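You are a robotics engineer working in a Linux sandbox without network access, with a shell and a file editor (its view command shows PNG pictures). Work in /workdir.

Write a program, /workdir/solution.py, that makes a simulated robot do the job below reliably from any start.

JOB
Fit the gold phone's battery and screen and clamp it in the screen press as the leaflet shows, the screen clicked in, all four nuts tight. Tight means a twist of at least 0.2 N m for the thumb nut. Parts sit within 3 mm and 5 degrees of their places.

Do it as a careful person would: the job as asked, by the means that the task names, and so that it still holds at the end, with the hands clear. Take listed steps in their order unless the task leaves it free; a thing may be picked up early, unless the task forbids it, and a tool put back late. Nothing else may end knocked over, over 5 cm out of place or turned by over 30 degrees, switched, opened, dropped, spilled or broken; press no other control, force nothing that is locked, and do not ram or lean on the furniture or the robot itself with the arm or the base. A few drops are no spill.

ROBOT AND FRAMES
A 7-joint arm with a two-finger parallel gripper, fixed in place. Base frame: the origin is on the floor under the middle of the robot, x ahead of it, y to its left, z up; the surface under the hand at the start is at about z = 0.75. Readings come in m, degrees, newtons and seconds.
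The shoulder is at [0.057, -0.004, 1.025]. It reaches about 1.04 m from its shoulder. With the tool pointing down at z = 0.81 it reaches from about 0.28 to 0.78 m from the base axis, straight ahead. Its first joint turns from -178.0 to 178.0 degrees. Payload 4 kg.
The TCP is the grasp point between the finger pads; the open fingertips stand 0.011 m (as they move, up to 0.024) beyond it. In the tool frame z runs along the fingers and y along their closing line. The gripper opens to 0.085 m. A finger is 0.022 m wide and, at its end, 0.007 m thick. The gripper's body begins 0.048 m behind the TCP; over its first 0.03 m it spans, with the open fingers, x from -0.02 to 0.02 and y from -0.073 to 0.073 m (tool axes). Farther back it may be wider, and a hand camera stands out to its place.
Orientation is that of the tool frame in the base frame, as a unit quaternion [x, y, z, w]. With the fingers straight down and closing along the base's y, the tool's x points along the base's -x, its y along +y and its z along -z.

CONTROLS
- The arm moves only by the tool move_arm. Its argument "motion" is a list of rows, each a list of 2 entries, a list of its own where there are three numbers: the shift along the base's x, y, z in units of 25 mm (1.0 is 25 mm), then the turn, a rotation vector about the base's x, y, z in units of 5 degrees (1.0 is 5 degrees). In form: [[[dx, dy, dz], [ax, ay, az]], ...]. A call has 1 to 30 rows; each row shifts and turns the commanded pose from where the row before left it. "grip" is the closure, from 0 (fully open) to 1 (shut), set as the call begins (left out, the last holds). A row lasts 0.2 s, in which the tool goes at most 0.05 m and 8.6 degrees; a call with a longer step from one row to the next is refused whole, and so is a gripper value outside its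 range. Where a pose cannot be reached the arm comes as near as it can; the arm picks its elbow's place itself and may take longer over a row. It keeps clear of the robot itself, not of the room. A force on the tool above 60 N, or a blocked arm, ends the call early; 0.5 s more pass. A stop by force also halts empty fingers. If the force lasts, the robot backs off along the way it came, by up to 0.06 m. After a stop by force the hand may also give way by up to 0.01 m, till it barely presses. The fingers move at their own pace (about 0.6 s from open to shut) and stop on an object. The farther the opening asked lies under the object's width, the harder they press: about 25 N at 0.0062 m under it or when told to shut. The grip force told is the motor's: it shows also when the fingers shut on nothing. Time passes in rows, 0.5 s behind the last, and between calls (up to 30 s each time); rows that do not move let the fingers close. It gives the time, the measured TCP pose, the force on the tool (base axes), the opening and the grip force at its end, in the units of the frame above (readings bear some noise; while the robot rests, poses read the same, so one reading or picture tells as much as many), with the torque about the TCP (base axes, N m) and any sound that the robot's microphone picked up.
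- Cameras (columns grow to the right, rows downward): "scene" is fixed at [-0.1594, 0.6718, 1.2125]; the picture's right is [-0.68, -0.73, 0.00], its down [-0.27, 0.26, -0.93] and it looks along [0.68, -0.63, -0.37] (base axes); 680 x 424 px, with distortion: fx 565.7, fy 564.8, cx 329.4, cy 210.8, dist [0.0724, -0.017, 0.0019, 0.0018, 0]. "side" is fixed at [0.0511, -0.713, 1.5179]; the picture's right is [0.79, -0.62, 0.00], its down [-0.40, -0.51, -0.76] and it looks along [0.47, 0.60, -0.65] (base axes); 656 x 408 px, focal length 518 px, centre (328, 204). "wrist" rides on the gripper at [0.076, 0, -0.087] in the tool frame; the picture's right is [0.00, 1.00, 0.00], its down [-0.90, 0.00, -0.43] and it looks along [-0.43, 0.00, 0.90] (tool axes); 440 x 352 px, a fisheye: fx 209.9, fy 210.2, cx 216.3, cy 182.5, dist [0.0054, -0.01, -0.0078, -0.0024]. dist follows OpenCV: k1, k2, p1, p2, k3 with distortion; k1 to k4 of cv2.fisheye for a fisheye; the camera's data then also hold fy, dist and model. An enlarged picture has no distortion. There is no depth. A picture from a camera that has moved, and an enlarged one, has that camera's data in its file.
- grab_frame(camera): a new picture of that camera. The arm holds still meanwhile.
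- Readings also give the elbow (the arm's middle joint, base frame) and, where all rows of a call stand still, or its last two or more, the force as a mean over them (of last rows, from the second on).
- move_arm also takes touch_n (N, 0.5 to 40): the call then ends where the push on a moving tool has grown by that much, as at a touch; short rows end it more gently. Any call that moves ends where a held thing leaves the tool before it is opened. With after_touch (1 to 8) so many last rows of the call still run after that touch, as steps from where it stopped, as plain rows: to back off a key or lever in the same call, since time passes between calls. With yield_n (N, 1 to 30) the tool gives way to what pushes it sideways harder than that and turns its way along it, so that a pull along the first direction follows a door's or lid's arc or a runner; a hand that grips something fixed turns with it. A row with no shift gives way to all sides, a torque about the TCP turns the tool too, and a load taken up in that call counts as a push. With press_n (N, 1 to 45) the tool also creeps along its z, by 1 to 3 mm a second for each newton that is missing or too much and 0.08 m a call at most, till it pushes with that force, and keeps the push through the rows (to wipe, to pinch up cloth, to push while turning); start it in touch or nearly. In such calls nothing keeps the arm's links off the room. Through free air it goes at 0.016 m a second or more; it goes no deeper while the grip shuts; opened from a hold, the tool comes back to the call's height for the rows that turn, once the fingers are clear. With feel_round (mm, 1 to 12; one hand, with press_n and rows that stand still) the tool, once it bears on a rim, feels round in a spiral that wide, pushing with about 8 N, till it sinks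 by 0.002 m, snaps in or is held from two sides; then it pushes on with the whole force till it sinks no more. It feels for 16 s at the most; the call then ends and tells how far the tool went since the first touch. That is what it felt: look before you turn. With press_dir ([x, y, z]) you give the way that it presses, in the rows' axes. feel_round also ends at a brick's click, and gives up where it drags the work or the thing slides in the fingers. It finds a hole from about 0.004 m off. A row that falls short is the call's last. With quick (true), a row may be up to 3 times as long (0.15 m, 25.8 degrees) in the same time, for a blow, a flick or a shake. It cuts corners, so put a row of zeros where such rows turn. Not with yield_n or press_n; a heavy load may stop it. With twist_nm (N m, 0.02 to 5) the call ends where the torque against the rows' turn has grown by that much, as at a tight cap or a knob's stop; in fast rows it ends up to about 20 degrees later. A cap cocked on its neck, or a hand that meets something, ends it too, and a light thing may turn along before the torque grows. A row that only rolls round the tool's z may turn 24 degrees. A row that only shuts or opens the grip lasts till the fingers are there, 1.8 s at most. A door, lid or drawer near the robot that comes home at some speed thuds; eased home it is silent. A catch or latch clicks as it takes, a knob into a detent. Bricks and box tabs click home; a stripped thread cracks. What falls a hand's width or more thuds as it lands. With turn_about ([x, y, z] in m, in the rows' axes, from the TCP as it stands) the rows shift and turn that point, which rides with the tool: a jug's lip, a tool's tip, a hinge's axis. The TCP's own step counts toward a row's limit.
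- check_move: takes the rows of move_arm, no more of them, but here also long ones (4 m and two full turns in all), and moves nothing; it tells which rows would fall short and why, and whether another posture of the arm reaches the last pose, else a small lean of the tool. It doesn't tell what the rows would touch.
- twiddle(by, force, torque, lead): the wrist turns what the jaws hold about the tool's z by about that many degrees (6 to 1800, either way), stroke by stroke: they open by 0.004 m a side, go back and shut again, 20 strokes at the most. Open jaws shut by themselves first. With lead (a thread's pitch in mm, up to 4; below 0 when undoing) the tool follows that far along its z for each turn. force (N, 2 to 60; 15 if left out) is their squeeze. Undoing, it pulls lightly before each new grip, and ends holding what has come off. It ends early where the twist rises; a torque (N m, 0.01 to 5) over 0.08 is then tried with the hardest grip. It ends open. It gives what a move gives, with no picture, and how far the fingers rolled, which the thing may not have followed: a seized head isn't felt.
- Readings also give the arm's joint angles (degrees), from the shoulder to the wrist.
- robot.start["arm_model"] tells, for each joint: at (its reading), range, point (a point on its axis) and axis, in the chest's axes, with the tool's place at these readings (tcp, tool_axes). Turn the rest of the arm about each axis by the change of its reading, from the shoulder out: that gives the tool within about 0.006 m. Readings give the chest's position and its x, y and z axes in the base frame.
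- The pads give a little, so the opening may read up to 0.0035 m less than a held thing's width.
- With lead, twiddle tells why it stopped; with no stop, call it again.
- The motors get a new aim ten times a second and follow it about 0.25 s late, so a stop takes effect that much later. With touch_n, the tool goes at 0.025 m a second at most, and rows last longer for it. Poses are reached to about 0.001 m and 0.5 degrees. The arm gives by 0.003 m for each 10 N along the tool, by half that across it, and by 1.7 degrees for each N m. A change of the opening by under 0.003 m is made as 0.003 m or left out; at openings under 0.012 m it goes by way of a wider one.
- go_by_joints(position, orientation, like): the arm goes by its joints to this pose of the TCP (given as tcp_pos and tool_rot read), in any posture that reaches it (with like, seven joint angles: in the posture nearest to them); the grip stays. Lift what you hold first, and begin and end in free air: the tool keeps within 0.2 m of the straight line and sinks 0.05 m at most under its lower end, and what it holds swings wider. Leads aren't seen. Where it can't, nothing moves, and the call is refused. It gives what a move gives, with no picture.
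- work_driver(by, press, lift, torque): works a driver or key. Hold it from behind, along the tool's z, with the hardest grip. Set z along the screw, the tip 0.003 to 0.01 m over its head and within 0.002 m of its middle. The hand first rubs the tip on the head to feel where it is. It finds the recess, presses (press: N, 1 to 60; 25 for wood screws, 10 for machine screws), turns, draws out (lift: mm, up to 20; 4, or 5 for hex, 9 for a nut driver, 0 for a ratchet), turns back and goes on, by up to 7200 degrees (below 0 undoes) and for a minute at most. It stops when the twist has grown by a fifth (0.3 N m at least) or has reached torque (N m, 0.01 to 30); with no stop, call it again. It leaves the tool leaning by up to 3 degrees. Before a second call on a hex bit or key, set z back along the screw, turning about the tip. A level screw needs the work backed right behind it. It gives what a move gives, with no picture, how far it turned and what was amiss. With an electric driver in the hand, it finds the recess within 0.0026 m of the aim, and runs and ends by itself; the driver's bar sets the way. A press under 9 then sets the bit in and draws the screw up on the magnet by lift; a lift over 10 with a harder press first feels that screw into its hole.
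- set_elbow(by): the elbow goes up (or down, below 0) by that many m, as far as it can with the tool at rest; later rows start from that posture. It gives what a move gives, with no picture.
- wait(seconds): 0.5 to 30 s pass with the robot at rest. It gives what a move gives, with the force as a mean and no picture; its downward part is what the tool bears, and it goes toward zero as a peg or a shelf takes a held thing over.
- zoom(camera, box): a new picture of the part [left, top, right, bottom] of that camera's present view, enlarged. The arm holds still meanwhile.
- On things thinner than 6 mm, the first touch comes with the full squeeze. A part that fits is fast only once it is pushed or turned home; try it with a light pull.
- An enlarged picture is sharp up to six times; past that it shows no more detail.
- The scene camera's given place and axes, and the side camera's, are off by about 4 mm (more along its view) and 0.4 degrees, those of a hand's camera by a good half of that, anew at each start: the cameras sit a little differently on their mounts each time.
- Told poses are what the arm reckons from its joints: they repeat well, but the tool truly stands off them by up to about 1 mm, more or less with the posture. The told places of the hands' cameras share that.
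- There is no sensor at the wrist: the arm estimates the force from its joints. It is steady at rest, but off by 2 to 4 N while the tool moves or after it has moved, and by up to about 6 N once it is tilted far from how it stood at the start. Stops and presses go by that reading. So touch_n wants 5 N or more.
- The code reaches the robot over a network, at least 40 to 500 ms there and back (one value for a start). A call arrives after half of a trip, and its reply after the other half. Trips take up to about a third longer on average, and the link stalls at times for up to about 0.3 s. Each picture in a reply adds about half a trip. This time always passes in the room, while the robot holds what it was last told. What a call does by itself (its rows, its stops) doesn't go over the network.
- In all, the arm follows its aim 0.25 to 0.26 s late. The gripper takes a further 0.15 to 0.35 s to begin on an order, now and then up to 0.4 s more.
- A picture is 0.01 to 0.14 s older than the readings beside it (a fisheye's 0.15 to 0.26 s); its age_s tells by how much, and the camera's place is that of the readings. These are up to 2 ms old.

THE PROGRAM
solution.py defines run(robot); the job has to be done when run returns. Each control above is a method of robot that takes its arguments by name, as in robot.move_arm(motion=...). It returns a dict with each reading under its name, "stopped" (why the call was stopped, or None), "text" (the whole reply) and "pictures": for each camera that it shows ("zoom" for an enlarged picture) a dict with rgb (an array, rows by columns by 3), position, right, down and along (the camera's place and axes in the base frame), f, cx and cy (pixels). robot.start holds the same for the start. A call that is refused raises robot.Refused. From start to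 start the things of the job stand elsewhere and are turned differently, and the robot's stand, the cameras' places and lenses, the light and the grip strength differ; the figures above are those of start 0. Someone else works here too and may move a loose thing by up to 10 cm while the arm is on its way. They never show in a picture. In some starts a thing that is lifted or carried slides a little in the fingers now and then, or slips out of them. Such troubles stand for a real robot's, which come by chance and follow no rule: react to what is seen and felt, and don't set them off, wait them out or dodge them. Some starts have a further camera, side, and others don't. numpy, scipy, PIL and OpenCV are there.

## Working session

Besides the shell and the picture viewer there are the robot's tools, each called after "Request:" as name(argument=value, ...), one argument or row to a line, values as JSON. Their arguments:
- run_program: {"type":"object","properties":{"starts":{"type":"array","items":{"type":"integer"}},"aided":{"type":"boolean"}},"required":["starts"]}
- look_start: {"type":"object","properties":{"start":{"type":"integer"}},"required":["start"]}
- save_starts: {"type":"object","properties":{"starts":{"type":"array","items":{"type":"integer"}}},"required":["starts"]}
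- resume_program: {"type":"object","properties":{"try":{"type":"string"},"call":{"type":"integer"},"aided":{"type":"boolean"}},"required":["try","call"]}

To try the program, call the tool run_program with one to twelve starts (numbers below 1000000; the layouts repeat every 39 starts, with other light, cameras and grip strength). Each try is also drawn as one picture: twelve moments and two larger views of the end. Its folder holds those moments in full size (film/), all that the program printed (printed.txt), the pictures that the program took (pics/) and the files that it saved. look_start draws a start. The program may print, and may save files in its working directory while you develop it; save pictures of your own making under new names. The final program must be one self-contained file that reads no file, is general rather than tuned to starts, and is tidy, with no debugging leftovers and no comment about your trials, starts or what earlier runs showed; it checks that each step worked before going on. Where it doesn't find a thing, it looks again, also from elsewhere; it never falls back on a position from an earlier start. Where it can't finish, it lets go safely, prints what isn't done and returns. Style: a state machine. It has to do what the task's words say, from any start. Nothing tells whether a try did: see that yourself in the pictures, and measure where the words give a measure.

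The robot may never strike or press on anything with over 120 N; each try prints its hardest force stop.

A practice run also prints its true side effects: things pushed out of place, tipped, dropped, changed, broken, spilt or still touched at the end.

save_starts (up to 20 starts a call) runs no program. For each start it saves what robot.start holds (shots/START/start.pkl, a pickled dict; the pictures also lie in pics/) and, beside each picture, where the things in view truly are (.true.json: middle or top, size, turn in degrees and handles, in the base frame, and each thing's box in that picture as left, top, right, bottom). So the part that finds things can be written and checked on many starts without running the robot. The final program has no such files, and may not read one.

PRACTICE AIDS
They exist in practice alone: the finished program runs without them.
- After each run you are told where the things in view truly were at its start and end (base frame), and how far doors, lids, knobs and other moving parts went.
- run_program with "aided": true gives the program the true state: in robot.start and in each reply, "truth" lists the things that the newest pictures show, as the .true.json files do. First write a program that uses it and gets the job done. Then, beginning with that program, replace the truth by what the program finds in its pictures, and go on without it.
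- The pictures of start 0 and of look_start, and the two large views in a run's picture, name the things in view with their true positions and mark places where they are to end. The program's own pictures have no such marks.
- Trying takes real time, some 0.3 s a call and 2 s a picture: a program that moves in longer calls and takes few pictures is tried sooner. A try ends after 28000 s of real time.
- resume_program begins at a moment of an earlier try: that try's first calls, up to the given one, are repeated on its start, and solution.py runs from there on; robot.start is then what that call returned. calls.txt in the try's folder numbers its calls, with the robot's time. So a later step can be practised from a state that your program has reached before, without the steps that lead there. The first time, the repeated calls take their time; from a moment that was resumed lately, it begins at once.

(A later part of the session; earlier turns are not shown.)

```bash
cd /workdir && cat src/p1*.py src/p2*.py
```

```text
"""Fits a phone's battery and screen and clamps the phone in the screen press.

Lengths are in mm, angles in degrees, and a pose is a 4 x 4 matrix.
"""
import itertools
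from collections import namedtuple

import cv2
import numpy as np
from scipy import ndimage
from scipy.optimize import least_squares
from scipy.spatial import cKDTree
from scipy.spatial.transform import Rotation

TABLE_Z = 750.0
MAT_Z = TABLE_Z + 3.0
RISER_Z = MAT_Z + 8.0
PRESS_HEIGHT, PEG_HEIGHT, STUD_HEIGHT = 14.0, 8.0, 48.0
OPEN = 85.0


class Trouble(Exception):
    """A step did not go as planned and may be tried again."""


# ---------------------------------------------------------------- geometry

UP = np.array([0.0, 0.0, 1.0])


def norm(v):
    return float(np.linalg.norm(v))


def unit(v):
    v = np.asarray(v, float)
    return v / np.maximum(np.linalg.norm(v, axis=-1, keepdims=True), 1e-9)


def wrap(angle):
    return (angle + 180.0) % 360.0 - 180.0


def bearing(v):
    return float(np.degrees(np.arctan2(v[1], v[0])))


def angle_between(a, b):
    return float(np.degrees(np.arccos(np.clip(unit(a) @ unit(b), -1, 1))))


def shift(x=0.0, y=0.0, z=0.0):
    pose = np.eye(4)
    pose[:3, 3] = x, y, z
    return pose


def turn(x=0.0, y=0.0, z=0.0):
    """The pose of a rotation vector."""
    pose = np.eye(4)
    pose[:3, :3] = cv2.Rodrigues(np.radians([x, y, z]))[0]
    return pose


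def turn_vector(pose):
    return Rotation.from_matrix(pose[:3, :3]).as_rotvec(degrees=True)


def swing(a, b):
    """The shortest rotation vector that takes direction a to direction b."""
    return unit(np.cross(a, b)) * angle_between(a, b)


def level_pose(x, y, z, yaw):
    return shift(x, y, z) @ turn(z=yaw)


def inverse(pose):
    return np.linalg.inv(pose)


def apply(pose, points):
    return np.asarray(points, float) @ pose[:3, :3].T + pose[:3, 3]


def nudged(pose, step):
    """A pose shifted and turned in its own axes."""
    return pose @ shift(*step[:3]) @ turn(*step[3:])


def turned_about(pose, point, vector):
    return shift(*point) @ turn(*vector) @ shift(*-np.asarray(point)) @ pose


def placed(pose, point):
    """The same orientation at another point."""
    return shift(*(point - pose[:3, 3])) @ pose


def raised(pose, height):
    return shift(z=height) @ pose


def tilt_of(pose):
    return angle_between(pose[:3, 2], UP)


def grid(xs, ys, z=0.0):
    """Points of a level plane; rows follow y and columns follow x."""
    x, y = np.meshgrid(xs, ys)
    return np.stack([x, y, np.full(x.shape, float(z))], -1)


def span(half, step):
    count = int(round(half / step))
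    return np.arange(-count, count + 1) * float(step)


def peak_offset(before, peak, after):
    """Where a parabola through three samples peaks, from the middle one."""
    return 0.5 * (before - after) / np.minimum(before - 2 * peak + after, -1e-9)


# ---------------------------------------------------------------- pictures

class Picture:
    """One picture with its camera. For the hand camera, also the hand's pose and opening."""

    def __init__(self, data, mount=np.eye(4), tool=None, gap=None):
        self.rgb = np.asarray(data["rgb"], np.float32)
        self.told = shift(*np.asarray(data["position"]) * 1000.0)
        axes = np.array([data["right"], data["down"], data["along"]]).T
        self.told[:3, :3] = Rotation.from_matrix(axes).as_matrix()
        self.focal = np.array([data["f"], data.get("fy", data["f"])], float)
        self.centre = np.array([data["cx"], data["cy"]]) - 0.5
        self.fisheye = data.get("model") == "fisheye"
        self.dist = np.asarray(data.get("dist", np.zeros(5)), float)
        self.tool, self.gap = tool, gap
        self.set_mount(mount)

    def set_mount(self, mount):
        """Applies the offset between the told camera and the true one."""
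        self.camera = self.told @ mount
        self.to_camera = inverse(self.camera)
        self.eye = self.camera[:3, 3]

    def pixels_of(self, local):
        """Pixels of points that are given in the camera's axes."""
        if self.fisheye:
            radius = np.maximum(np.hypot(local[..., 0], local[..., 1]), 1e-9)
            theta = np.minimum(np.arctan2(radius, local[..., 2]), 1.4)
            bent = theta * np.polyval([*self.dist[3::-1], 1.0], theta ** 2)
            plane = local[..., :2] * (bent / radius)[..., None]
        else:
            plane = np.clip(local[..., :2] / np.maximum(local[..., 2:], 1.0), -9, 9)
            if self.dist.any():
                square = np.minimum((plane ** 2).sum(-1, keepdims=True), 1.0)
                plane = plane * (1 + self.dist[0] * square + self.dist[1] * square ** 2)
        return plane * self.focal + self.centre

    def project(self, points):
        return self.pixels_of(apply(self.to_camera, points))

    def contains(self, pixels, margin=2.0):
        size = np.array(self.rgb.shape[1::-1]) - 1
        inside = ((pixels >= margin) & (pixels <= size - margin)).all(-1)
        if self.fisheye:
            inside &= np.linalg.norm((pixels - self.centre) / self.focal, axis=-1) < 0.98
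        return inside

    def sample(self, pixels, image=None):
        """Colours at a two-dimensional array of pixels."""
        pixels = pixels.astype(np.float32)
        return cv2.remap(self.rgb if image is None else image, pixels[..., 0], pixels[..., 1],
                         cv2.INTER_LINEAR, borderMode=cv2.BORDER_REPLICATE)

    def colours(self, points):
        return self.sample(self.project(points))


# ---------------------------------------------------------------- colours

# Hue, saturation and brightness, each as (none, full, full, none); the bench top is grey 128.
ANY = (-2e3, -1e3, 1e3, 2e3)
COLOURS = {
    "red": ((-25, -15, 12, 19), (0.28, 0.42, 2, 3), (25, 45, 1e3, 2e3)),
    "orange": ((13, 20, 31, 36), (0.42, 0.58, 2, 3), (40, 70, 1e3, 2e3)),
    "brass": ((27, 33, 61, 78), (0.22, 0.36, 2, 3), (40, 70, 1e3, 2e3)),
    "yellow": ((32, 38, 58, 72), (0.3, 0.5, 2, 3), (80, 120, 1e3, 2e3)),
    "gold": ((20, 29, 65, 95), (0.1, 0.2, 0.6, 0.72), (30, 60, 1e3, 2e3)),
    "green": ((100, 125, 168, 182), (0.2, 0.35, 2, 3), (15, 30, 1e3, 2e3)),
    "blue": ((185, 198, 222, 232), (0.3, 0.45, 2, 3), (25, 50, 1e3, 2e3)),
    "grey": (ANY, (-2, -1, 0.15, 0.28), (65, 100, 1e3, 2e3)),
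    "slate": (ANY, (-2, -1, 0.17, 0.32), (25, 50, 135, 185)),
    "white": (ANY, (-2, -1, 0.17, 0.32), (110, 160, 1e3, 2e3)),
    "black": (ANY, (-2, -1, 0.32, 0.55), (-2, -1, 72, 108)),
    "any": (ANY, ANY, ANY),
}
EDGE = "edge"  # stands for a change from any colour to another


def likeness(rgb, colour):
    """How much each pixel of an image looks like a named colour, from 0 to 1."""
    hsv = cv2.cvtColor(np.ascontiguousarray(rgb, np.float32), cv2.COLOR_RGB2HSV)
    hsv[..., 0] = (hsv[..., 0] + 60) % 360 - 60
    return np.prod([np.interp(hsv[..., i], band, (0, 1, 1, 0))
                    for i, band in enumerate(COLOURS[colour])], 0).astype(np.float32)


# ---------------------------------------------------------------- shapes

LIGHT, DARK = 1, -1


def rectangle(x0, x1, y0, y1, radius=0.0):
    """A counter-clockwise outline with rounded corners."""
    corners = [(x1 - radius, y1 - radius), (x0 + radius, y1 - radius),
               (x0 + radius, y0 + radius), (x1 - radius, y0 + radius)]
    steps = (0, 30, 60, 90) if radius else (0,)
    return np.array([(x + radius * np.cos(a), y + radius * np.sin(a))
                     for k, (x, y) in enumerate(corners) for a in np.radians(np.add(steps, 90 * k))])


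def slab(length, width, radius=0.0):
    return rectangle(-length / 2, length / 2, -width / 2, width / 2, radius)


def circle(radius, x=0.0, y=0.0, count=24):
    a = np.linspace(0, 2 * np.pi, count, endpoint=False)
    return np.c_[np.cos(a), np.sin(a)] * radius / np.cos(np.pi / count) + (x, y)


def ring(outline, z):
    return np.c_[outline, np.full(len(outline), float(z))]


def prism(outline, bottom, top):
    """A convex solid as planes (normal, offset) that are negative inside."""
    normals = unit(np.roll(outline, -1, 0) - outline) @ [[0, -1], [1, 0]]
    sides = np.c_[normals, np.zeros(len(outline)), -(normals * outline).sum(1)]
    return np.vstack([sides, [0, 0, 1, -top], [0, 0, -1, bottom]])


def within(outline, points):
    if outline is None:
        return np.zeros(len(points), bool)
    sides = prism(outline, 0, 0)[:-2]
    return (points @ sides[:, :3].T + sides[:, 3]).max(1) < 0.01


def hidden(points, eye, solids, margin):
    """Which points cannot be seen from the eye past solids that are grown by a margin."""
    result = np.zeros(len(points), bool)
    for planes in solids:
        here = points @ planes[:, :3].T + planes[:, 3] - margin
        slope = planes[:, :3] @ eye + planes[:, 3] - margin - here
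        crossing = -here / np.where(np.abs(slope) < 1e-9, 1e-9, slope)
        result |= np.where(slope < 0, crossing, 0).max(1) < np.where(slope >= 0, crossing, 1).min(1)
    return result


class Shape:
    """Edges, solids and coloured patches of a thing. Its origin is the middle of its foot."""

    def __init__(self, rings, colour, solids=None, spacing=2.0, fillet=0.0):
        self.colour, self.spacing, self.fillet = colour, spacing, fillet
        self.corners = np.vstack(rings)
        self.size = np.ptp(self.corners, axis=0)
        self.height = self.corners[:, 2].max()
        self.middle = np.array([0, 0, self.height - self.size[2] / 2])
        self.radius = np.linalg.norm(self.corners - self.middle, axis=1).max()
        widest = max(rings, key=lambda r: np.ptp(r[:, 0]))[:, :2]
        self.solids = solids or [prism(widest, rings[0][0, 2], self.height)]
        self.edges = np.zeros((0, 4, 3))  # point, direction and the normals of the two faces
        self.marks = np.zeros(0)  # 1 round a light mark, -1 round a dark one, 0 on the body's own edges
        self.patches, self.swatches = [], []
        self._loft(rings)
        self.surface = self._surface_points()

    def _add_edge(self, a, b, face, other_face, mark=0):
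        count = max(1, int(norm(b - a) / self.spacing))
        rows = [(a + (b - a) * (k + 0.5) / count, unit(b - a), face, other_face) for k in range(count)]
        self.edges = np.concatenate([self.edges, rows])
        self.marks = np.r_[self.marks, [mark] * count]

    def _loft(self, rings):
        count = len(rings[0])
        bands = [unit(np.cross(np.roll(low, -1, 0) - low, high - low)) for low, high in zip(rings, rings[1:])]
        faces = [np.tile(-UP, (count, 1)), *bands, np.tile(UP, (count, 1))]
        for level, points in enumerate(rings):
            below, above = faces[level], faces[level + 1]
            for k in range(count):
                if below[k] @ above[k] < 0.9:
                    self._add_edge(points[k], points[(k + 1) % count], below[k], above[k])
                if level < len(bands) and above[k - 1] @ above[k] < 0.999:
                    self._add_edge(points[k], rings[level + 1][k], above[k - 1], above[k])

    def _surface_points(self):
        axes = [np.linspace(low, high, int((high - low) / 4) + 2)
                for low, high in zip(self.corners.min(0), self.corners.max(0))]
        points = np.array(list(itertools.product(*axes)))
        depth = np.min([(points @ s[:, :3].T + s[:, 3]).max(1) for s in self.solids], 0)
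        return np.vstack([points[(depth < 0.01) & (depth > -1.5)], self.corners, self.edges[::2, 0]])

    def mark(self, tone, outline, z=None):
        """Adds the outline of a light or dark area on the upper side, or at z = 0 on the underside."""
        points = ring(outline, self.height if z is None else z)
        face = -UP if z == 0 else UP
        for a, b in zip(points, np.roll(points, -1, 0)):
            self._add_edge(a, b, face, unit(np.cross(b - a, UP)), tone)
        return self

    def patch(self, colour, outline, hole=None, wanted=True):
        """Adds an area that, seen from above, has a colour (or has not)."""
        self.patches.append((colour, outline, hole, wanted))
        if wanted and colour != EDGE:
            points = grid(*np.linspace(outline.min(0), outline.max(0), 7).T, self.height).reshape(-1, 3)
            self.swatches.append((colour, points[within(outline, points) & ~within(hole, points)]))
        return self


def plain_slab(length, width, height, radius, fillet, colour):
    outline = slab(length, width, radius)
    return Shape([ring(outline, 0), ring(outline, height)], colour, fillet=fillet)


def one_colour_slab(length, width, height, radius, fillet, colour):
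    return (plain_slab(length, width, height, radius, fillet, colour)
            .patch(colour, slab(length - 4, width - 4))
            .patch(colour, slab(length + 26, width + 26), slab(length + 8, width + 8), wanted=False))


def stop_shape():
    def outline(inner):
        return np.array([(-14, -14), (14, -14), (14, inner), (inner, inner), (inner, 14), (-14, 14)], float)

    arms = [np.vstack([prism(rectangle(-14, x, -14, y), 0, 24), [*unit(bevel), -20.5 / 2 ** 0.5]])
            for x, y, bevel in ((14, -2, (0, 1, 1)), (-2, 14, (1, 0, 1)))]
    rings = [ring(outline(-2), 0), ring(outline(-2), 22.5), ring(outline(-3.5), 24)]
    return (Shape(rings, "red", arms, 1.5)
            .patch("red", circle(9)).patch("red", circle(36), circle(28), wanted=False))


def nut_shape():
    collar, head = circle(7.5, count=36), circle(12.6, count=36)
    rings = [ring(collar, 0), ring(collar, 6), ring(head, 6), ring(head, 16)]
    return (Shape(rings, "brass", [prism(collar, 0, 6), prism(head, 6, 16)], 1.0)
            .mark(DARK, circle(4.1)).mark(DARK, circle(3.7), 0)
            .patch("brass", circle(11), circle(5)).patch("brass", circle(26), circle(19), wanted=False))


def body_shape():
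    bay, speaker, shield = rectangle(-41, 25, -9, 23), rectangle(-55, -46, -21, 21), rectangle(37, 51, 0, 18)
    shape = (plain_slab(122, 58, 7.2, 6.5, 0.5, "gold").mark(DARK, slab(119, 55, 5))
             .mark(LIGHT, rectangle(35.5, 52.5, -2.0, 20.0, 1), 5)
             .mark(LIGHT, rectangle(-10, 20, -22.5, -14.5, 1), 5)
             .patch("gold", bay).patch("black", speaker).patch("grey", shield))
    within_rim = (np.abs(shape.surface[:, :2]) < (58, 26)).all(1)
    shape.surface[within_rim, 2] = np.minimum(shape.surface[within_rim, 2], 5)
    return shape


def battery_shape():
    return (plain_slab(68, 34, 4, 1.5, 0.5, "any").mark(LIGHT, rectangle(26.2, 33.2, -16, 16))
            .patch("slate", rectangle(-32, 23, -15, 15), rectangle(-28, 20, -5, 3))
            .patch("yellow", rectangle(28, 32, -14, 14))
            .patch("yellow", rectangle(16, 44, -24, 24), rectangle(24, 36, -18, 18), wanted=False))


def screen_shape():
    glass = rectangle(-51.7, 46, -24.3, 24.3)
    return (plain_slab(119, 55, 2, 5, 0.3, "white").mark(DARK, glass).patch("black", glass * 0.93)
            .patch("white", rectangle(48, 58, -24, 24)).patch("white", rectangle(-58, -53, -24, 24)))


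def plate_shape():
    return (plain_slab(122, 58, 9, 6.5, 1, "grey").patch("grey", slab(118, 54))
            .patch(EDGE, slab(127, 63), slab(119, 55)).patch(EDGE, slab(104, 40), wanted=False))


def bar_shape():
    return (one_colour_slab(118, 18, 12, 3, 0.5, "black")
            .mark(DARK, circle(3.3, -48, 0, 20)).mark(DARK, circle(3.3, 48, 0, 20)))


# ---------------------------------------------------------------- the parts

# A way to hold a part: the tool's axes at the point between the pads, the width held, how far the tips
# go beyond that point, and a cost. Only a pinch that costs under 10 will do for fitting the part.
Pinch = namedtuple("Pinch", "axes width depth cost")


def pinches(point, across, width, depth, cost=0, over=0):
    """Both pinches that close along a bearing, or, with the hand rolled over by 90 degrees, from top to foot."""
    return [Pinch(level_pose(*point, across + 90) @ turn(x=180 + over) @ turn(z=side), width, depth, cost)
            for side in (0, 180)]


def pinches_across(width, height, tips):
    return [pinch for x in (0, -20, 20, -35, 35, -50, 50)
            for pinch in pinches((x, 0, height / 2), 90, width, height / 2 - tips, abs(x) / 2)]


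class Kind:
    """A kind of part and how it is handled.

    entry: the height over the press at which its foot first meets what guides it to its place
    lean: how far the hand may lean while fitting it
    blur: the pitch and the roll that the pictures do not tell from level
    spins: turns about its upright axis that leave it the same
    tumbles: the ways in which it can lie other than upright, as rotation vectors, the handiest first
    squeeze: how far under its width the jaws are set"""

    def __init__(self, name, shape, holds, entry, lean=0, blur=(2.5, 6), spins=(0,), tumbles=(), squeeze=9):
        self.name, self.shape, self.pinches, self.entry, self.lean = name, shape, holds, entry, lean
        self.blur, self.spins, self.squeeze = blur, spins, squeeze
        self.rests = [turn(*vector) for vector in ((0, 0, 0), *tumbles)]


END_OVER_END = [(0, 78, 0), (0, -78, 0), (180, 0, 0)]
STOP = Kind("corner stop", stop_shape(),
            pinches((-8, 0, 15), 90, 28, 9) + pinches((0, -8, 15), 0, 28, 9)
            + pinches((12, -8, 15), 90, 12, 9, 30) + pinches((-8, 12, 15), 0, 12, 9, 30)
            + pinches((-5, -5, 12), 45, 24, 7, 60, over=90),
            PEG_HEIGHT, lean=12, blur=(3, 3), squeeze=OPEN,
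            tumbles=[(90, 0, 0), (0, -90, 0), (-90, 0, 0), (0, 90, 0), (-63.6, 63.6, 0), (180, 0, 0)])
PAD = Kind("silicone pad", one_colour_slab(122, 58, 5, 6.5, 1, "blue"), pinches_across(58, 5, 1.2), 24, lean=25)
BODY = Kind("phone body", body_shape(), pinches_across(58, 7, 1.5), 24, lean=25, tumbles=END_OVER_END)
BATTERY = Kind("battery", battery_shape(),
               pinches((0, 0, 2), 0, 68, 1.5)
               + [pinch for x in (0, -20, 20) for pinch in pinches((x, 0, 2), 90, 34, 1.5, 10 + abs(x))],
               13, lean=12, blur=(4, 7), squeeze=4, tumbles=[(78, 0, 0), (-78, 0, 0), (180, 0, 0)])
SCREEN = Kind("screen", screen_shape(), pinches_across(55, 2, -2), 24, lean=10, squeeze=3, tumbles=END_OVER_END)
CUSHION = Kind("cushion", one_colour_slab(122, 58, 6, 6.5, 1, "orange"), pinches_across(58, 6, 1.5), 24, lean=25)
PLATE = Kind("pressure plate", plate_shape(), pinches_across(58, 9, 1.5), 24, lean=25)
BAR = Kind("clamp bar", bar_shape(),
           pinches_across(18, 12, 3) + [p for over in (90, -90) for p in pinches((0, 0, 6), 90, 12, 0, 60, over)],
           STUD_HEIGHT, lean=12, blur=(2.5, 4), spins=(0, 180), squeeze=OPEN,
           tumbles=[(42, 0, 0), (-42, 0, 0), (90, 0, 0)])
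NUT = Kind("thumb nut", nut_shape(), [pinches((x, 0, 11), -90, 25.5, 6, 2 * abs(x))[0] for x in (0, -4, 4)],
           STUD_HEIGHT, blur=(7, 7), spins=range(0, 360, 15), squeeze=OPEN,
           tumbles=[(0, 49, 0), (0, -49, 0), (0, 90, 0), (0, -90, 0), (0, 135, 0), (180, 0, 0)])
FLAT = PAD, BODY, BATTERY, SCREEN, CUSHION, PLATE
KINDS = PAD, CUSHION, STOP, SCREEN, BODY, BAR, NUT, BATTERY, PLATE  # the most distinct come first


# ---------------------------------------------------------------- the press and its bench

# The press's frame: origin in the middle of its top, x toward its label, y toward the bench's front.
SIGNS = np.array([(1, -1), (-1, -1), (1, 1), (-1, 1)])
SCREWS = ring(SIGNS * (88.0, 50.0), 1.6)
PEGS = SIGNS * (67.5, 35.5)
STUDS = SIGNS * (28.0, 48.0)
LABEL = rectangle(82, 94, -18, 18, 2)
PRESS = (Shape([ring(slab(196, 120, 6), -PRESS_HEIGHT), ring(slab(196, 120, 6), 0)], "grey").mark(DARK, LABEL)
         .patch("yellow", rectangle(84, 92, -16, 16))
         .patch("yellow", rectangle(72, 104, -28, 28), rectangle(80, 96, -20, 20), wanted=False)
         .patch("grey", rectangle(-110, 78, -70, 70))
         .patch("green", rectangle(-200, 200, -110, 170), rectangle(-135, 135, -111, 171)))
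BENCH = np.array([-450.0, 420.0, -300.0, 228.0])
MATS = np.array([(-355, -132, -130, 190), (130, 350, -130, 190)])
LEAFLET = np.array([[0, 0.894, 0.447, 129.7], [0, -1, 0, -330], [1, 0, 0, -216], [-1, 0, 0, -216],
                    [0, 0, 1, -262], [0, 0, -1, -PRESS_HEIGHT]])


def fixed_points():
    """Points on what stands fixed on the bench: the press, the leaflet and the tray beside the bench."""
    posts = [ring(circle(3, x, y, 6), z) for places, top in ((STUDS, STUD_HEIGHT), (PEGS, PEG_HEIGHT))
             for x, y in places for z in np.arange(top, 0, -4)]
    leaflet = [(x, -136 - rise / 2, rise - PRESS_HEIGHT) for x in span(216, 12) for rise in range(0, 281, 10)]
    props = [(x, y, rise - PRESS_HEIGHT) for x in (-216, 216) for rise in range(0, 200, 12)
             for y in np.arange(-136 - rise / 2, -330, -12)]
    tray = grid(np.arange(438, 600, 10), np.arange(-100, 200, 10), 22).reshape(-1, 3)
    return np.vstack([PRESS.surface[PRESS.surface[:, 2] > -12], *posts, leaflet, props, tray])


# ---------------------------------------------------------------- the hand's shape

CAMERA_IN_TOOL = shift(75.7, 0, -87.3) @ turn(y=-25.5) @ turn(z=90)


def tip_length(gap):
    """How far the fingertips stand beyond the TCP at an opening."""
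    return float(np.interp(gap, (0, 17, 34, 47, 60, 73, 85), (24.3, 24.3, 23.2, 21.5, 19.0, 15.5, 11.2)))


def hand_boxes(gap):
    """Boxes (x0, x1, y0, y1, z0, z1) round the hand, in the tool's axes. The first two are the pads."""
    half, tip = gap / 2, tip_length(gap)
    finger = [(-11, 11, half, half + 7, tip - 38, tip),
              (-7.5, 7.5, half + 7, half + 14, tip - 42, tip - 6.5),
              (-14, 14, half, half + 33, tip - 62, tip - 42),
              (-20, 20, half / 2, min(half + 55, 75), -96, tip - 58)]
    both = [(x0, x1, *sorted((side * y0, side * y1)), z0, z1)
            for x0, x1, y0, y1, z0, z1 in finger for side in (-1, 1)]
    return np.array(both + [(-18, 18, -42, 42, -100, -48), (-61, 40, -42, 42, -150, -90),
                            (58, 98, -15, 15, -124, -84), (-46, 86, -50, 50, -330, -143)], float)


def hand_solids(tool, gap):
    """The parts of the hand that its camera sees."""
    return [prism(rectangle(*box[:4]), *box[4:]) @ inverse(tool) for box in hand_boxes(gap)[:9]]
```

```bash
cd /workdir && cat src/p3*.py src/p4*.py
```

```text
# ---------------------------------------------------------------- finding things

class Map:
    """Pictures laid flat on a level plane of a frame, each place as the steepest view shows it."""

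    def __init__(self, pictures, frame, bounds, blockers=(), step=2.0):
        self.frame, self.step = frame, step
        self.local = grid(np.arange(bounds[0], bounds[1], step), np.arange(bounds[2], bounds[3], step))
        points = apply(frame, self.local)
        self.rgb, self.sight = np.zeros(points.shape, np.float32), np.zeros(points.shape)
        for picture in pictures:
            pixels, sight = picture.project(points), unit(picture.eye - points)
            better = picture.contains(pixels) & (sight[..., 2] > np.maximum(self.sight[..., 2], 0.45))
            solids = [*blockers, *hand_solids(picture.tool, picture.gap)]
            better[better] = ~hidden(points[better], picture.eye, solids, 3.0)
            self.rgb[better], self.sight[better] = picture.sample(pixels)[better], sight[better]
        self.seen = self.sight[..., 2] > 0

    def _patch_kernel(self, outline, hole, yaw):
        half = int(np.linalg.norm(outline, axis=1).max() / self.step) + 1
        fine = np.zeros((4 * (2 * half + 1),) * 2, np.float32)
        for polygon, value in ((outline, 1.0), (hole, 0.0)):
            if polygon is not None:
                corners = (polygon @ turn(z=yaw)[:2, :2].T / self.step + half + 0.5) * 4 - 0.5
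                cv2.fillPoly(fine, [np.round(corners).astype(np.int32)], value)
        kernel = cv2.resize(fine, None, fx=0.25, fy=0.25, interpolation=cv2.INTER_AREA)
        return kernel / kernel.sum()

    def _layer(self, colour):
        if colour != EDGE:
            return likeness(self.rgb, colour)
        change = cv2.morphologyEx(cv2.blur(self.rgb, (2, 2)), cv2.MORPH_GRADIENT, np.ones((3, 3))).max(-1)
        return np.clip((change - 7) / 15, 0, 1)

    def spot(self, shape, yaws, least, most=8):
        """The best matches of a shape's coloured patches, as (score, pose of its top, line of sight)."""
        seen = self.seen.astype(np.float32)
        layers = {colour: np.dstack([self._layer(colour) * seen, seen]) for colour, *_ in shape.patches}
        best, best_yaw = np.zeros_like(seen), np.zeros_like(seen)
        for yaw in yaws:
            score = seen.copy()
            for colour, outline, hole, wanted in shape.patches:
                sums = cv2.filter2D(layers[colour], -1, self._patch_kernel(outline, hole, yaw),
                                    borderType=cv2.BORDER_CONSTANT)
                share = sums[..., 0] / np.maximum(sums[..., 1], 0.8 if wanted else 0.05)
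                score *= share if wanted else (1 - share) ** 2
            best_yaw[score > best] = yaw
            best = np.maximum(best, score)
        best = cv2.GaussianBlur(best, (0, 0), 1.0) * seen
        found = []
        while len(found) < most and best.max() >= least:
            index = np.unravel_index(best.argmax(), best.shape)
            pose = level_pose(*self.local[index], best_yaw[index])
            found.append((float(best[index]), self.frame @ pose, self.sight[index]))
            near = np.abs(apply(inverse(pose), self.local))[..., :2] < shape.size[:2] * 0.6 + 6
            best[near.all(-1)] = 0
        return found


# ---------------------------------------------------------------- measuring things

PROFILE = np.arange(-20.0, 21.0)

# A measured pose, the share of the shape's edges that agree with it, and the share that was in view.
Fit = namedtuple("Fit", "pose support in_view")


def visible_edges(shape, pose, picture, blockers):
    """Indices of the edge points in view, and the share of them that nothing else hides."""
    points, _, face, other_face = shape.edges.transpose(1, 0, 2)
    eye = apply(inverse(pose), picture.eye)
    sight = unit(eye - points)
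    front, other_front = (face * sight).sum(1) > 0, (other_face * sight).sum(1) > 0
    sharp = ((face * other_face).sum(1) < 0.8) & (shape.size[2] > 10)
    index = np.flatnonzero(np.where(shape.marks != 0, front, (front != other_front) | (front & sharp)))
    index = index[(shape.marks[index] != 0) | ~hidden(points[index], eye, shape.solids, -0.3)]
    world = apply(pose, points[index])
    clear = picture.contains(picture.project(world), 5) & ~hidden(world, picture.eye, blockers, 0.7)
    return index[clear], clear.mean()


def match_edges(shape, pose, picture, index, reach):
    """Searches across each edge point for the picture's edge.

    Gives, in the shape's axes, the points, the directions of search, how far off the edges
    were found, how clear they were, and which of them are mere creases."""
    points, along, face, other_face = shape.edges[index].transpose(1, 0, 2)
    rays = apply(inverse(pose), picture.eye) - points
    across = unit(np.cross(rays, along))
    tone = shape.marks[index]
    marked = tone != 0
    bulge = (across * (other_face + face * ~marked[:, None])).sum(1)
    across *= np.where(bulge < 0, -1, 1)[:, None]
    outline = ((face * rays).sum(1) * (other_face * rays).sum(1) <= 0) & ~marked
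    rounded = outline & ((face * other_face).sum(1) < 0.5)
    points = points - across * (shape.fillet * (np.abs(bulge) - 1) * rounded)[:, None]
    step = max(reach / 14, 0.5 * norm(rays.mean(0)) / picture.focal[0])
    colours = picture.colours(apply(pose, points[:, None] + across[:, None] * (PROFILE * step)[:, None]))
    slope = ndimage.gaussian_filter1d(colours, 1.5, axis=1, order=1, mode="nearest")
    change = np.linalg.norm(slope, axis=-1)
    contrast = change / (ndimage.uniform_filter1d(colours.mean(-1), 9, axis=1) + 30)
    own = likeness(colours, shape.colour)
    inside, outside = np.maximum(np.roll(own, 2, 1), np.roll(own, 4, 1)), np.roll(own, -4, 1)
    beyond = np.where(outline[:, None], 1 - (0.25 if COLOURS[shape.colour][0] is ANY else 0.7) * outside, outside)
    gate = np.where(marked[:, None], slope.sum(-1) * tone[:, None] < 0, (0.1 + 0.9 * inside) * beyond)
    peaks = (change >= np.roll(change, 1, 1)) & (change > np.roll(change, -1, 1)) & (np.abs(PROFILE) <= 15)
    clarity = peaks * gate * contrast ** 2 / (contrast ** 2 + 0.025 ** 2)
    best = (clarity * contrast ** 0.25 * np.exp(-0.5 * (PROFILE * step / reach) ** 2)).argmax(1).clip(1, 39)
    rows = np.arange(len(best))
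    fine = peak_offset(*(change[rows, best + k] for k in (-1, 0, 1))).clip(-1, 1)
    return points, across, (PROFILE[best] + fine) * step, clarity[rows, best], ~outline & ~marked


def fit_edges(shape, pose, pictures, spread, reaches=(4, 2.5, 1.5, 0.8, 0.6), blockers=(), anchor=None):
    """Moves a pose till the shape's edges lie on those of the pictures.

    The spread tells how far it may plausibly shift and turn from the anchor, in the shape's axes."""
    anchor = pose if anchor is None else anchor
    prior = (0.5 / np.asarray(spread, float)) ** 2
    screens = [[*blockers, *hand_solids(p.tool, p.gap)] for p in pictures]
    for reach in reaches:
        views = [visible_edges(shape, pose, p, solids) for p, solids in zip(pictures, screens)]
        matches = [match_edges(shape, pose, p, index, reach) for p, (index, _) in zip(pictures, views)
                   if len(index) > 10]
        if not matches:
            return Fit(pose, 0.0, 0.0)
        points, across, offset, clarity, crease = (np.concatenate(column) for column in zip(*matches))
        lever = np.c_[across, np.radians(np.cross(points, across))]
        away = inverse(anchor) @ pose
        away = np.r_[away[:3, 3], turn_vector(away)]
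        step = np.zeros(6)
        for scale in (1.0, 0.6, 0.35, 0.25):
            weight = clarity * np.where(crease, 0.3, 1) / (1 + ((offset - lever @ step) / (scale * reach)) ** 2) ** 2
            step = np.linalg.solve(lever.T @ (lever * weight[:, None]) + np.diag(prior),
                                   lever.T @ (weight * offset) - prior * away)
        pose = nudged(pose, step)
    agrees = np.minimum(clarity * 2.5, 1) * np.exp(-((offset - lever @ step) / (0.5 * reaches[-1] + 0.35)) ** 2)
    sides = across[~crease, :2] ** 2
    support = np.sqrt(np.prod((agrees[~crease] @ sides + 3 * agrees[~crease].mean()) / (sides.sum(0) + 3)))
    support *= min(1.0, 0.4 + 2 * colour_match(shape, pose, pictures, screens))
    sunk = apply(pose, shape.corners)[:, 2].min() < TABLE_Z - 2 - reaches[-1]
    return Fit(pose, float(support - 0.25 * sunk), float(np.mean([share for _, share in views])))


def colour_match(shape, pose, pictures, screens):
    """How well the worst of a shape's patches shows its colour, as far as it is in view."""
    worst = 1.0
    for colour, points in shape.swatches:
        points, values = apply(pose, points), []
        for picture, solids in zip(pictures, screens):
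            pixels = picture.project(points[None])
            clear = picture.contains(pixels[0]) & ~hidden(points, picture.eye, solids, 1.0)
            clear &= unit(picture.eye - points) @ pose[:3, 2] > 0.2
            values.extend(likeness(picture.sample(pixels), colour)[0, clear])
        worst = min(worst, (sum(values) + 1) / (len(values) + 1))
    return worst


def merit(fit):
    return fit.support * min(1.0, 2 * fit.in_view)


def best_fit(shape, guesses, pictures, spread, blockers=(), anchor=None):
    """Tries each guess roughly, then refines the most promising ones."""
    rough = [fit_edges(shape, guess, pictures, spread, (7, 5, 3, 1.5), blockers, anchor) for guess in guesses]
    rough.sort(key=merit, reverse=True)
    fine = [fit_edges(shape, fit.pose, pictures, spread, (2.5, 1.5, 0.8, 0.6), blockers, anchor)
            for fit in rough[:3]]
    return max(fine, key=merit)


def likely_poses(shape, middle, pictures):
    """Rough poses of a slab near a point, in which the pictures show its colours and its outline."""
    inner, outer = (np.linspace(corners, np.roll(corners, 1, 0), 8)[1:-1].reshape(-1, 3)
                    for corners in (ring(slab(*shape.size[:2] + grown), shape.middle[2]) for grown in (-7, 7)))
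    layers = [[cv2.blur(image, (7, 7)) for image in (p.rgb, *(likeness(p.rgb, colour) for colour, _ in shape.swatches))]
              for p in pictures]

    def rotations(states):
        return Rotation.from_euler("xyz", states[:, 3:], degrees=True).as_matrix()

    def rate(states):
        turns, score = rotations(states).transpose(0, 2, 1), 1.0
        for picture, (rgb, *likenesses) in zip(pictures, layers):
            pixels = [picture.project((points - shape.middle) @ turns + states[:, None, :3])
                      for points in (inner, outer, *(points[::2] for _, points in shape.swatches))]
            step = np.linalg.norm(picture.sample(pixels[0], rgb) - picture.sample(pixels[1], rgb), axis=-1)
            for where, value in zip(pixels[1:], [step / (step + 25), *map(picture.sample, pixels[2:], likenesses)]):
                score = score * np.where(picture.contains(where), value, 0.4).mean(1)
        return score

    random = np.random.default_rng(0)
    states = np.r_[middle, 0, 0, 0] + random.normal(size=(6000, 6)) * (22, 22, 14, 12, 12, 360)
    for count, scale in ((300, 8), (200, 6), (120, 5), (70, 4), (40, 3), (24, 3), (14, 2), (14, 1.5)):
        parents = states[np.argsort(-rate(states))[:count]]
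        children = parents + random.normal(size=(24, count, 6)) * np.linspace(0, scale, 24)[:, None, None]
        states = children[rate(children.reshape(-1, 6)).reshape(24, count).argmax(0), np.arange(count)]
    return [level_pose(x, y, z, yaw) @ turn(y=pitch) @ turn(x=roll) @ shift(*-shape.middle)
            for x, y, z, roll, pitch, yaw in states]


def socket_evidence(pose, pictures):
    """Above zero if a corner stop shows its dark socket where a pose has it, below zero if it shows none."""
    evidence = 0.0
    for picture in pictures:
        inner, outer = (np.median(picture.colours(apply(pose, [ring(circle(radius, -8, -8), 0)]))[..., 0])
                        for radius in (1.5, 5.0))
        evidence += max(0.0, -pose[:3, 2] @ unit(picture.eye - pose[:3, 3])) * (0.8 - inner / max(outer, 1.0))
    return evidence


def coloured_middle(shape, middle, pictures):
    """The point near a given one at which all pictures show most of a small thing's colour."""
    offsets = np.array(list(itertools.product(span(27, 3), span(27, 3), span(18, 3))))
    ball = unit(list(itertools.product((-1, 0, 1), repeat=3))) * 10
    points = middle + offsets[:, None] + ball
    score = np.exp(-(offsets ** 2).sum(1) / 60 ** 2)
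    for picture in pictures:
        pixels = picture.project(points)
        score *= (likeness(picture.sample(pixels), shape.colour) * picture.contains(pixels)).mean(1) + 1e-3
    return middle + offsets[score.argmax()]


def find_screw(picture, press, screw, reach):
    """The pixel of the dark cross of one of the press's screws, or None."""
    step = 0.25
    offsets = span(reach + 4, step)
    points = apply(press, grid(offsets + screw[0], offsets + screw[1], screw[2]))
    middle = apply(press, [screw])
    if (not picture.contains(picture.project(middle), 8).all()
            or hidden(middle, picture.eye, hand_solids(picture.tool, picture.gap), 4.0).any()):
        return None
    grey = cv2.GaussianBlur(picture.colours(points).mean(-1), (0, 0), 1.2)
    dark = cv2.morphologyEx(grey, cv2.MORPH_BLACKHAT, cv2.getStructuringElement(cv2.MORPH_ELLIPSE, (15, 15)))
    dark = cv2.GaussianBlur(dark, (0, 0), 5.5)
    yy, xx, xy = (ndimage.gaussian_filter(dark, 1.0, order=order) for order in ((2, 0), (0, 2), (1, 1)))
    roundness = -(xx + yy) / 2 - np.hypot((xx - yy) / 2, xy)
    allowed = (np.hypot(*np.meshgrid(offsets, offsets)) < reach) & (dark == ndimage.maximum_filter(dark, 5))
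    row, column = np.unravel_index((roundness * allowed).argmax(), dark.shape)
    if not allowed[row, column] or dark[row, column] < 1.5:
        return None
    x = offsets[column] + step * peak_offset(*dark[row, column - 1:column + 2])
    y = offsets[row] + step * peak_offset(*dark[row - 1:row + 2, column])
    return picture.project(apply(press, screw + (x, y, 0)))


def calibrate(pictures, press):
    """Finds the press's pose and the hand camera's true mount from the screws in several views.

    Gives both, and how many sightings of screws agree with them."""
    def unpack(values):
        return nudged(np.eye(4), values[:6]), nudged(press, [*values[6:9], 0, 0, values[9]])

    def misses(values):
        mount, pose = unpack(values)
        for picture in pictures:
            picture.set_mount(mount)
        return np.array([(pixel - picture.project(apply(pose, screw))) * 180 / picture.focal[0]
                         for picture, screw, pixel in sightings]).reshape(-1, 2)

    spread = np.array([3, 3, 4, 0.3, 0.3, 0.3, 20, 20, 0.4, 10])
    values = np.zeros(10)
    for reach, scales in ((9, (2.0, 0.5)), (4, (0.5, 0.25)), (2, (0.2,))):
        sightings = [(p, screw, find_screw(p, unpack(values)[1], screw, reach)) for p in pictures for screw in SCREWS]
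        sightings = [s for s in sightings if s[2] is not None]
        for scale in scales:
            for _ in range(3):
                weight = 1 / np.sqrt(1 + (np.linalg.norm(misses(values), axis=1, keepdims=True) / scale) ** 2)
                values = least_squares(lambda v: np.r_[(misses(v) * weight).ravel(), 0.12 * v / spread], values).x
        agreeing = int((np.linalg.norm(misses(values), axis=1) < 0.5).sum())
    return *unpack(values), agreeing


# ---------------------------------------------------------------- the arm

SHOULDER = np.array([60.0, 0.0, 1025.0])
UPPER_ARM, FOREARM, WRIST_TO_TCP = 421.0, 314.0, 309.5
GIVE = 0.5  # mm by which the tool stays behind its aim for each newton of push
STILL = [[0, 0, 0], [0, 0, 0]]


def azimuth(point):
    return bearing(point - SHOULDER)


def tool_pose(point, heading, lean=(0, 0, 0)):
    """The tool pointing down with its camera toward a heading, then leant by a level rotation vector."""
    return shift(*point) @ turn(*lean) @ turn(z=heading) @ turn(x=180)


def lean_toward(direction, angle):
    """The rotation vector that swings the fingertips toward a bearing."""
    return turn(z=direction)[:3, 1] * -angle


def attitude(tool, roll=0.0):
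    """The heading and the lean of a tool pose, with the wrist's roll taken nearest to a given one."""
    lean = swing(-UP, tool[:3, 2])
    near = azimuth(tool[:3, 3]) + roll
    return near + wrap(bearing((turn(*-lean) @ tool)[:3, 0]) - near), lean


def wrist_roll(tool):
    return attitude(tool)[0] - azimuth(tool[:3, 3])


def wrist_of(tool):
    """The wrist's place as seen from the shoulder."""
    return tool[:3, 3] - WRIST_TO_TCP * tool[:3, 2] - SHOULDER


def stretch_left(tool):
    return UPPER_ARM + FOREARM - norm(wrist_of(tool))


def eased(tool):
    """A pose at the end of the arm's reach, leant about the fingertips by the little that keeps the elbow bent."""
    lean = np.clip((9 - stretch_left(tool)) / 5.5, 0, 5)
    return turned_about(tool, apply(tool, (0, 0, 20)), lean_toward(azimuth(tool[:3, 3]), lean))


def reachable(tool, spare=12):
    """Whether the arm takes a pose with its elbow up and its joints away from their ends."""
    wrist = wrist_of(tool)
    distance = min(norm(wrist), UPPER_ARM + FOREARM - 9)
    if distance < 250 or stretch_left(tool) < spare:
        return False
    bend = np.degrees(np.arccos((distance ** 2 + FOREARM ** 2 - UPPER_ARM ** 2) / (2 * distance * FOREARM)))
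    pitch = np.degrees(np.arctan2(tool[:2, 2] @ unit(wrist[:2]), -tool[2, 2]))
    wrist_bend = 180 - angle_between(wrist, UP) - bend - pitch
    return 8 < wrist_bend < 108 and abs(wrist_roll(tool)) < 148 - 0.4 * angle_between(tool[:3, 2], -UP)


def poses_between(start, goal, step, turn_step, roll=0.0):
    """Evenly spaced tool poses up to the goal, which keep the wrist's roll within its range."""
    (heading, lean), (goal_heading, goal_lean) = attitude(start, roll), attitude(goal)
    way = goal[:3, 3] - start[:3, 3]
    count = int(max(norm(way) / step, (abs(goal_heading - heading) + norm(goal_lean - lean)) / turn_step)) + 1
    return [tool_pose(start[:3, 3] + t * way, heading + t * (goal_heading - heading), lean + t * (goal_lean - lean))
            for t in np.arange(1, count + 1) / count]


class Arm:
    """The robot's controls in terms of poses. The aim is the pose last commanded."""

    def __init__(self, robot):
        self.robot = robot
        self.mount, self.gain = np.eye(4), np.ones(3, np.float32)
        self.reading = robot.wait(seconds=0.5)
        self.lens = Picture(robot.grab_frame(camera="wrist")["pictures"]["wrist"])
        self.aim = self.lens.told @ inverse(CAMERA_IN_TOOL)
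        self.bias = np.array(self.reading["tcp_pos"]) * 1000 - self.aim[:3, 3]
        self.free_moves = 0
        self.heard = ""

    @property
    def tool(self):
        pose = shift(*np.array(self.reading["tcp_pos"]) * 1000 - self.bias)
        pose[:3, :3] = Rotation.from_quat(self.reading["tool_rot"]).as_matrix()
        return pose

    @property
    def gap(self):
        return self.reading["finger_gap"] * 1000

    @property
    def force(self):
        return np.array(self.reading["wrist_force"])

    @property
    def holds(self):
        return self.gap > 5 and self.reading["gripper_force"] > 2.5

    def call(self, control, **arguments):
        """Runs a control that gives readings, and tells why it stopped early, if it did."""
        try:
            self.reading = getattr(self.robot, control)(**arguments)
        except self.robot.Refused as refusal:
            raise Trouble(f"{control} was refused: {refusal}") from None
        self.heard += self.reading["text"]
        return self.reading["stopped"]

    def take_aim_from_tool(self):
        self.aim, self.free_moves = self.tool, 0

    def rows_through(self, goals, step):
        rows, roll = [], self.reading["joint angles"][6]
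        for goal in goals:
            for pose in map(eased, poses_between(self.aim, goal, step, 8.0, roll)):
                rows.append([((pose[:3, 3] - self.aim[:3, 3]) / 25).tolist(),
                             (turn_vector(pose @ inverse(self.aim)) / 5).tolist()])
                self.aim = pose
            roll = 0.0
        return rows

    def move(self, *goals, step=45.0):
        """Moves through free air and comes to rest."""
        rows = self.rows_through(goals, step) + [STILL]
        for first in range(0, len(rows), 30):
            stopped = self.call("move_arm", motion=rows[first:first + 30])
            if stopped:
                self.take_aim_from_tool()
                raise Trouble(f"a move was {stopped.split(';')[0]}")
        miss = inverse(self.aim) @ self.tool
        self.free_moves += 1
        self.aim = nudged(self.aim, np.r_[miss[:3, 3], turn_vector(miss)] / min(self.free_moves, 4))
        if "out of reach" in self.reading["text"] and norm(miss[:3, 3]) + norm(turn_vector(miss)) > 4:
            self.take_aim_from_tool()
            raise Trouble("a pose was out of reach")

    def align(self, goal, tolerance=0.3):
        """Hops over a pose till the tool rests level with it, for the joints stick in very small moves."""
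        self.move(goal, step=12)
        for attempt in range(8):
            self.settle()
            miss = (self.tool - goal)[:2, 3]
            if norm(miss) < tolerance + 0.03 * attempt:
                return
            self.aim = shift(*(self.tool - self.aim)[:2, 3] / 2) @ self.aim
            self.move(raised(goal, 4), raised(goal, 4), goal)

    def feel(self, goal, force=6.0, step=2.0):
        """Moves slowly toward a pose. Tells whether a touch ended the move."""
        step = max(step, norm(goal[:3, 3] - self.aim[:3, 3]) / 29)
        touched = bool(self.call("move_arm", motion=self.rows_through([goal], step), touch_n=force))
        if touched:
            self.take_aim_from_tool()
        return touched

    def press(self, force, seconds=1.0, **options):
        """Pushes along the fingers."""
        stopped = self.call("move_arm", motion=[STILL] * round(seconds / 0.2), press_n=force, **options)
        self.take_aim_from_tool()
        return stopped

    def load(self, force, unloaded):
        """Makes the push straight down and this strong, given the force that is read in free air."""
        inward = unit((SHOULDER - self.tool[:3, 3]) * (1, 1, 0))
        for _ in range(6):
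            excess = self.force - unloaded - force * UP
            if abs(excess[2]) < 2.0 and norm(excess[:2]) < 3.5:
                break
            step = GIVE * (excess * (0.6, 0.6, 1) - inward * excess[2] * 0.3)
            self.call("move_arm", motion=[[(step / 50).tolist(), [0, 0, 0]]] * 2 + [STILL] * 2)
        self.take_aim_from_tool()

    def screw(self, point, degrees, pitch):
        """Turns clockwise about the upright axis through a point, following a thread."""
        self.call("move_arm", motion=[[[0, 0, -pitch * 8 / 360 / 25], [0, 0, -8 / 5]]] * round(degrees / 8),
                  turn_about=((point - self.tool[:3, 3]) / 1000).tolist())
        self.settle()
        self.take_aim_from_tool()

    def grip(self, gap):
        self.call("move_arm", motion=[STILL], grip=float(np.clip(1 - gap / OPEN, 0, 1)))

    def unwind(self, goal):
        """Goes to a pose in free air by the joints, into the posture with the elbow up."""
        self.call("go_by_joints", position=(goal[:3, 3] / 1000).tolist(),
                  orientation=Rotation.from_matrix(goal[:3, :3]).as_quat().tolist(),
                  like=[azimuth(goal[:3, 3]), 15, 0, 100, 0, 65, wrist_roll(goal)])
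        self.take_aim_from_tool()

    def raise_elbow(self):
        if abs(self.reading["joint angles"][2]) > 35:
            self.call("set_elbow", by=0.3)

    def picture_of(self, data):
        picture = Picture(data, self.mount, gap=self.gap)
        picture.tool = picture.told @ inverse(CAMERA_IN_TOOL)
        picture.rgb *= self.gain
        return picture

    def settle(self):
        """Waits till the tool rests, since a picture is older than the pose told with it."""
        for _ in range(4):
            before = self.tool
            self.call("wait", seconds=0.5)
            if norm(self.tool[:3, 3] - before[:3, 3]) < 0.15:
                return

    def look(self):
        self.settle()
        return self.picture_of(self.robot.grab_frame(camera="wrist")["pictures"]["wrist"])

    def zoom(self, points, margin=8.0):
        """An enlarged picture of the hand camera that shows some points with a margin round them."""
        self.settle()
        local = apply(inverse(self.tool @ CAMERA_IN_TOOL @ self.mount), points)
        pixels = self.lens.pixels_of(local)
        middle = (pixels.min(0) + pixels.max(0)) / 2
        half = np.ptp(pixels, axis=0).max() / 2 + margin * self.lens.focal[0] / norm(local.mean(0))
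        size = self.lens.rgb.shape[1::-1]
        box = np.r_[np.clip(middle - half, 0, np.subtract(size, 40)), np.clip(middle + half, 40, size)]
        return self.picture_of(self.robot.zoom(camera="wrist", box=[int(v) for v in box])["pictures"]["zoom"])
```

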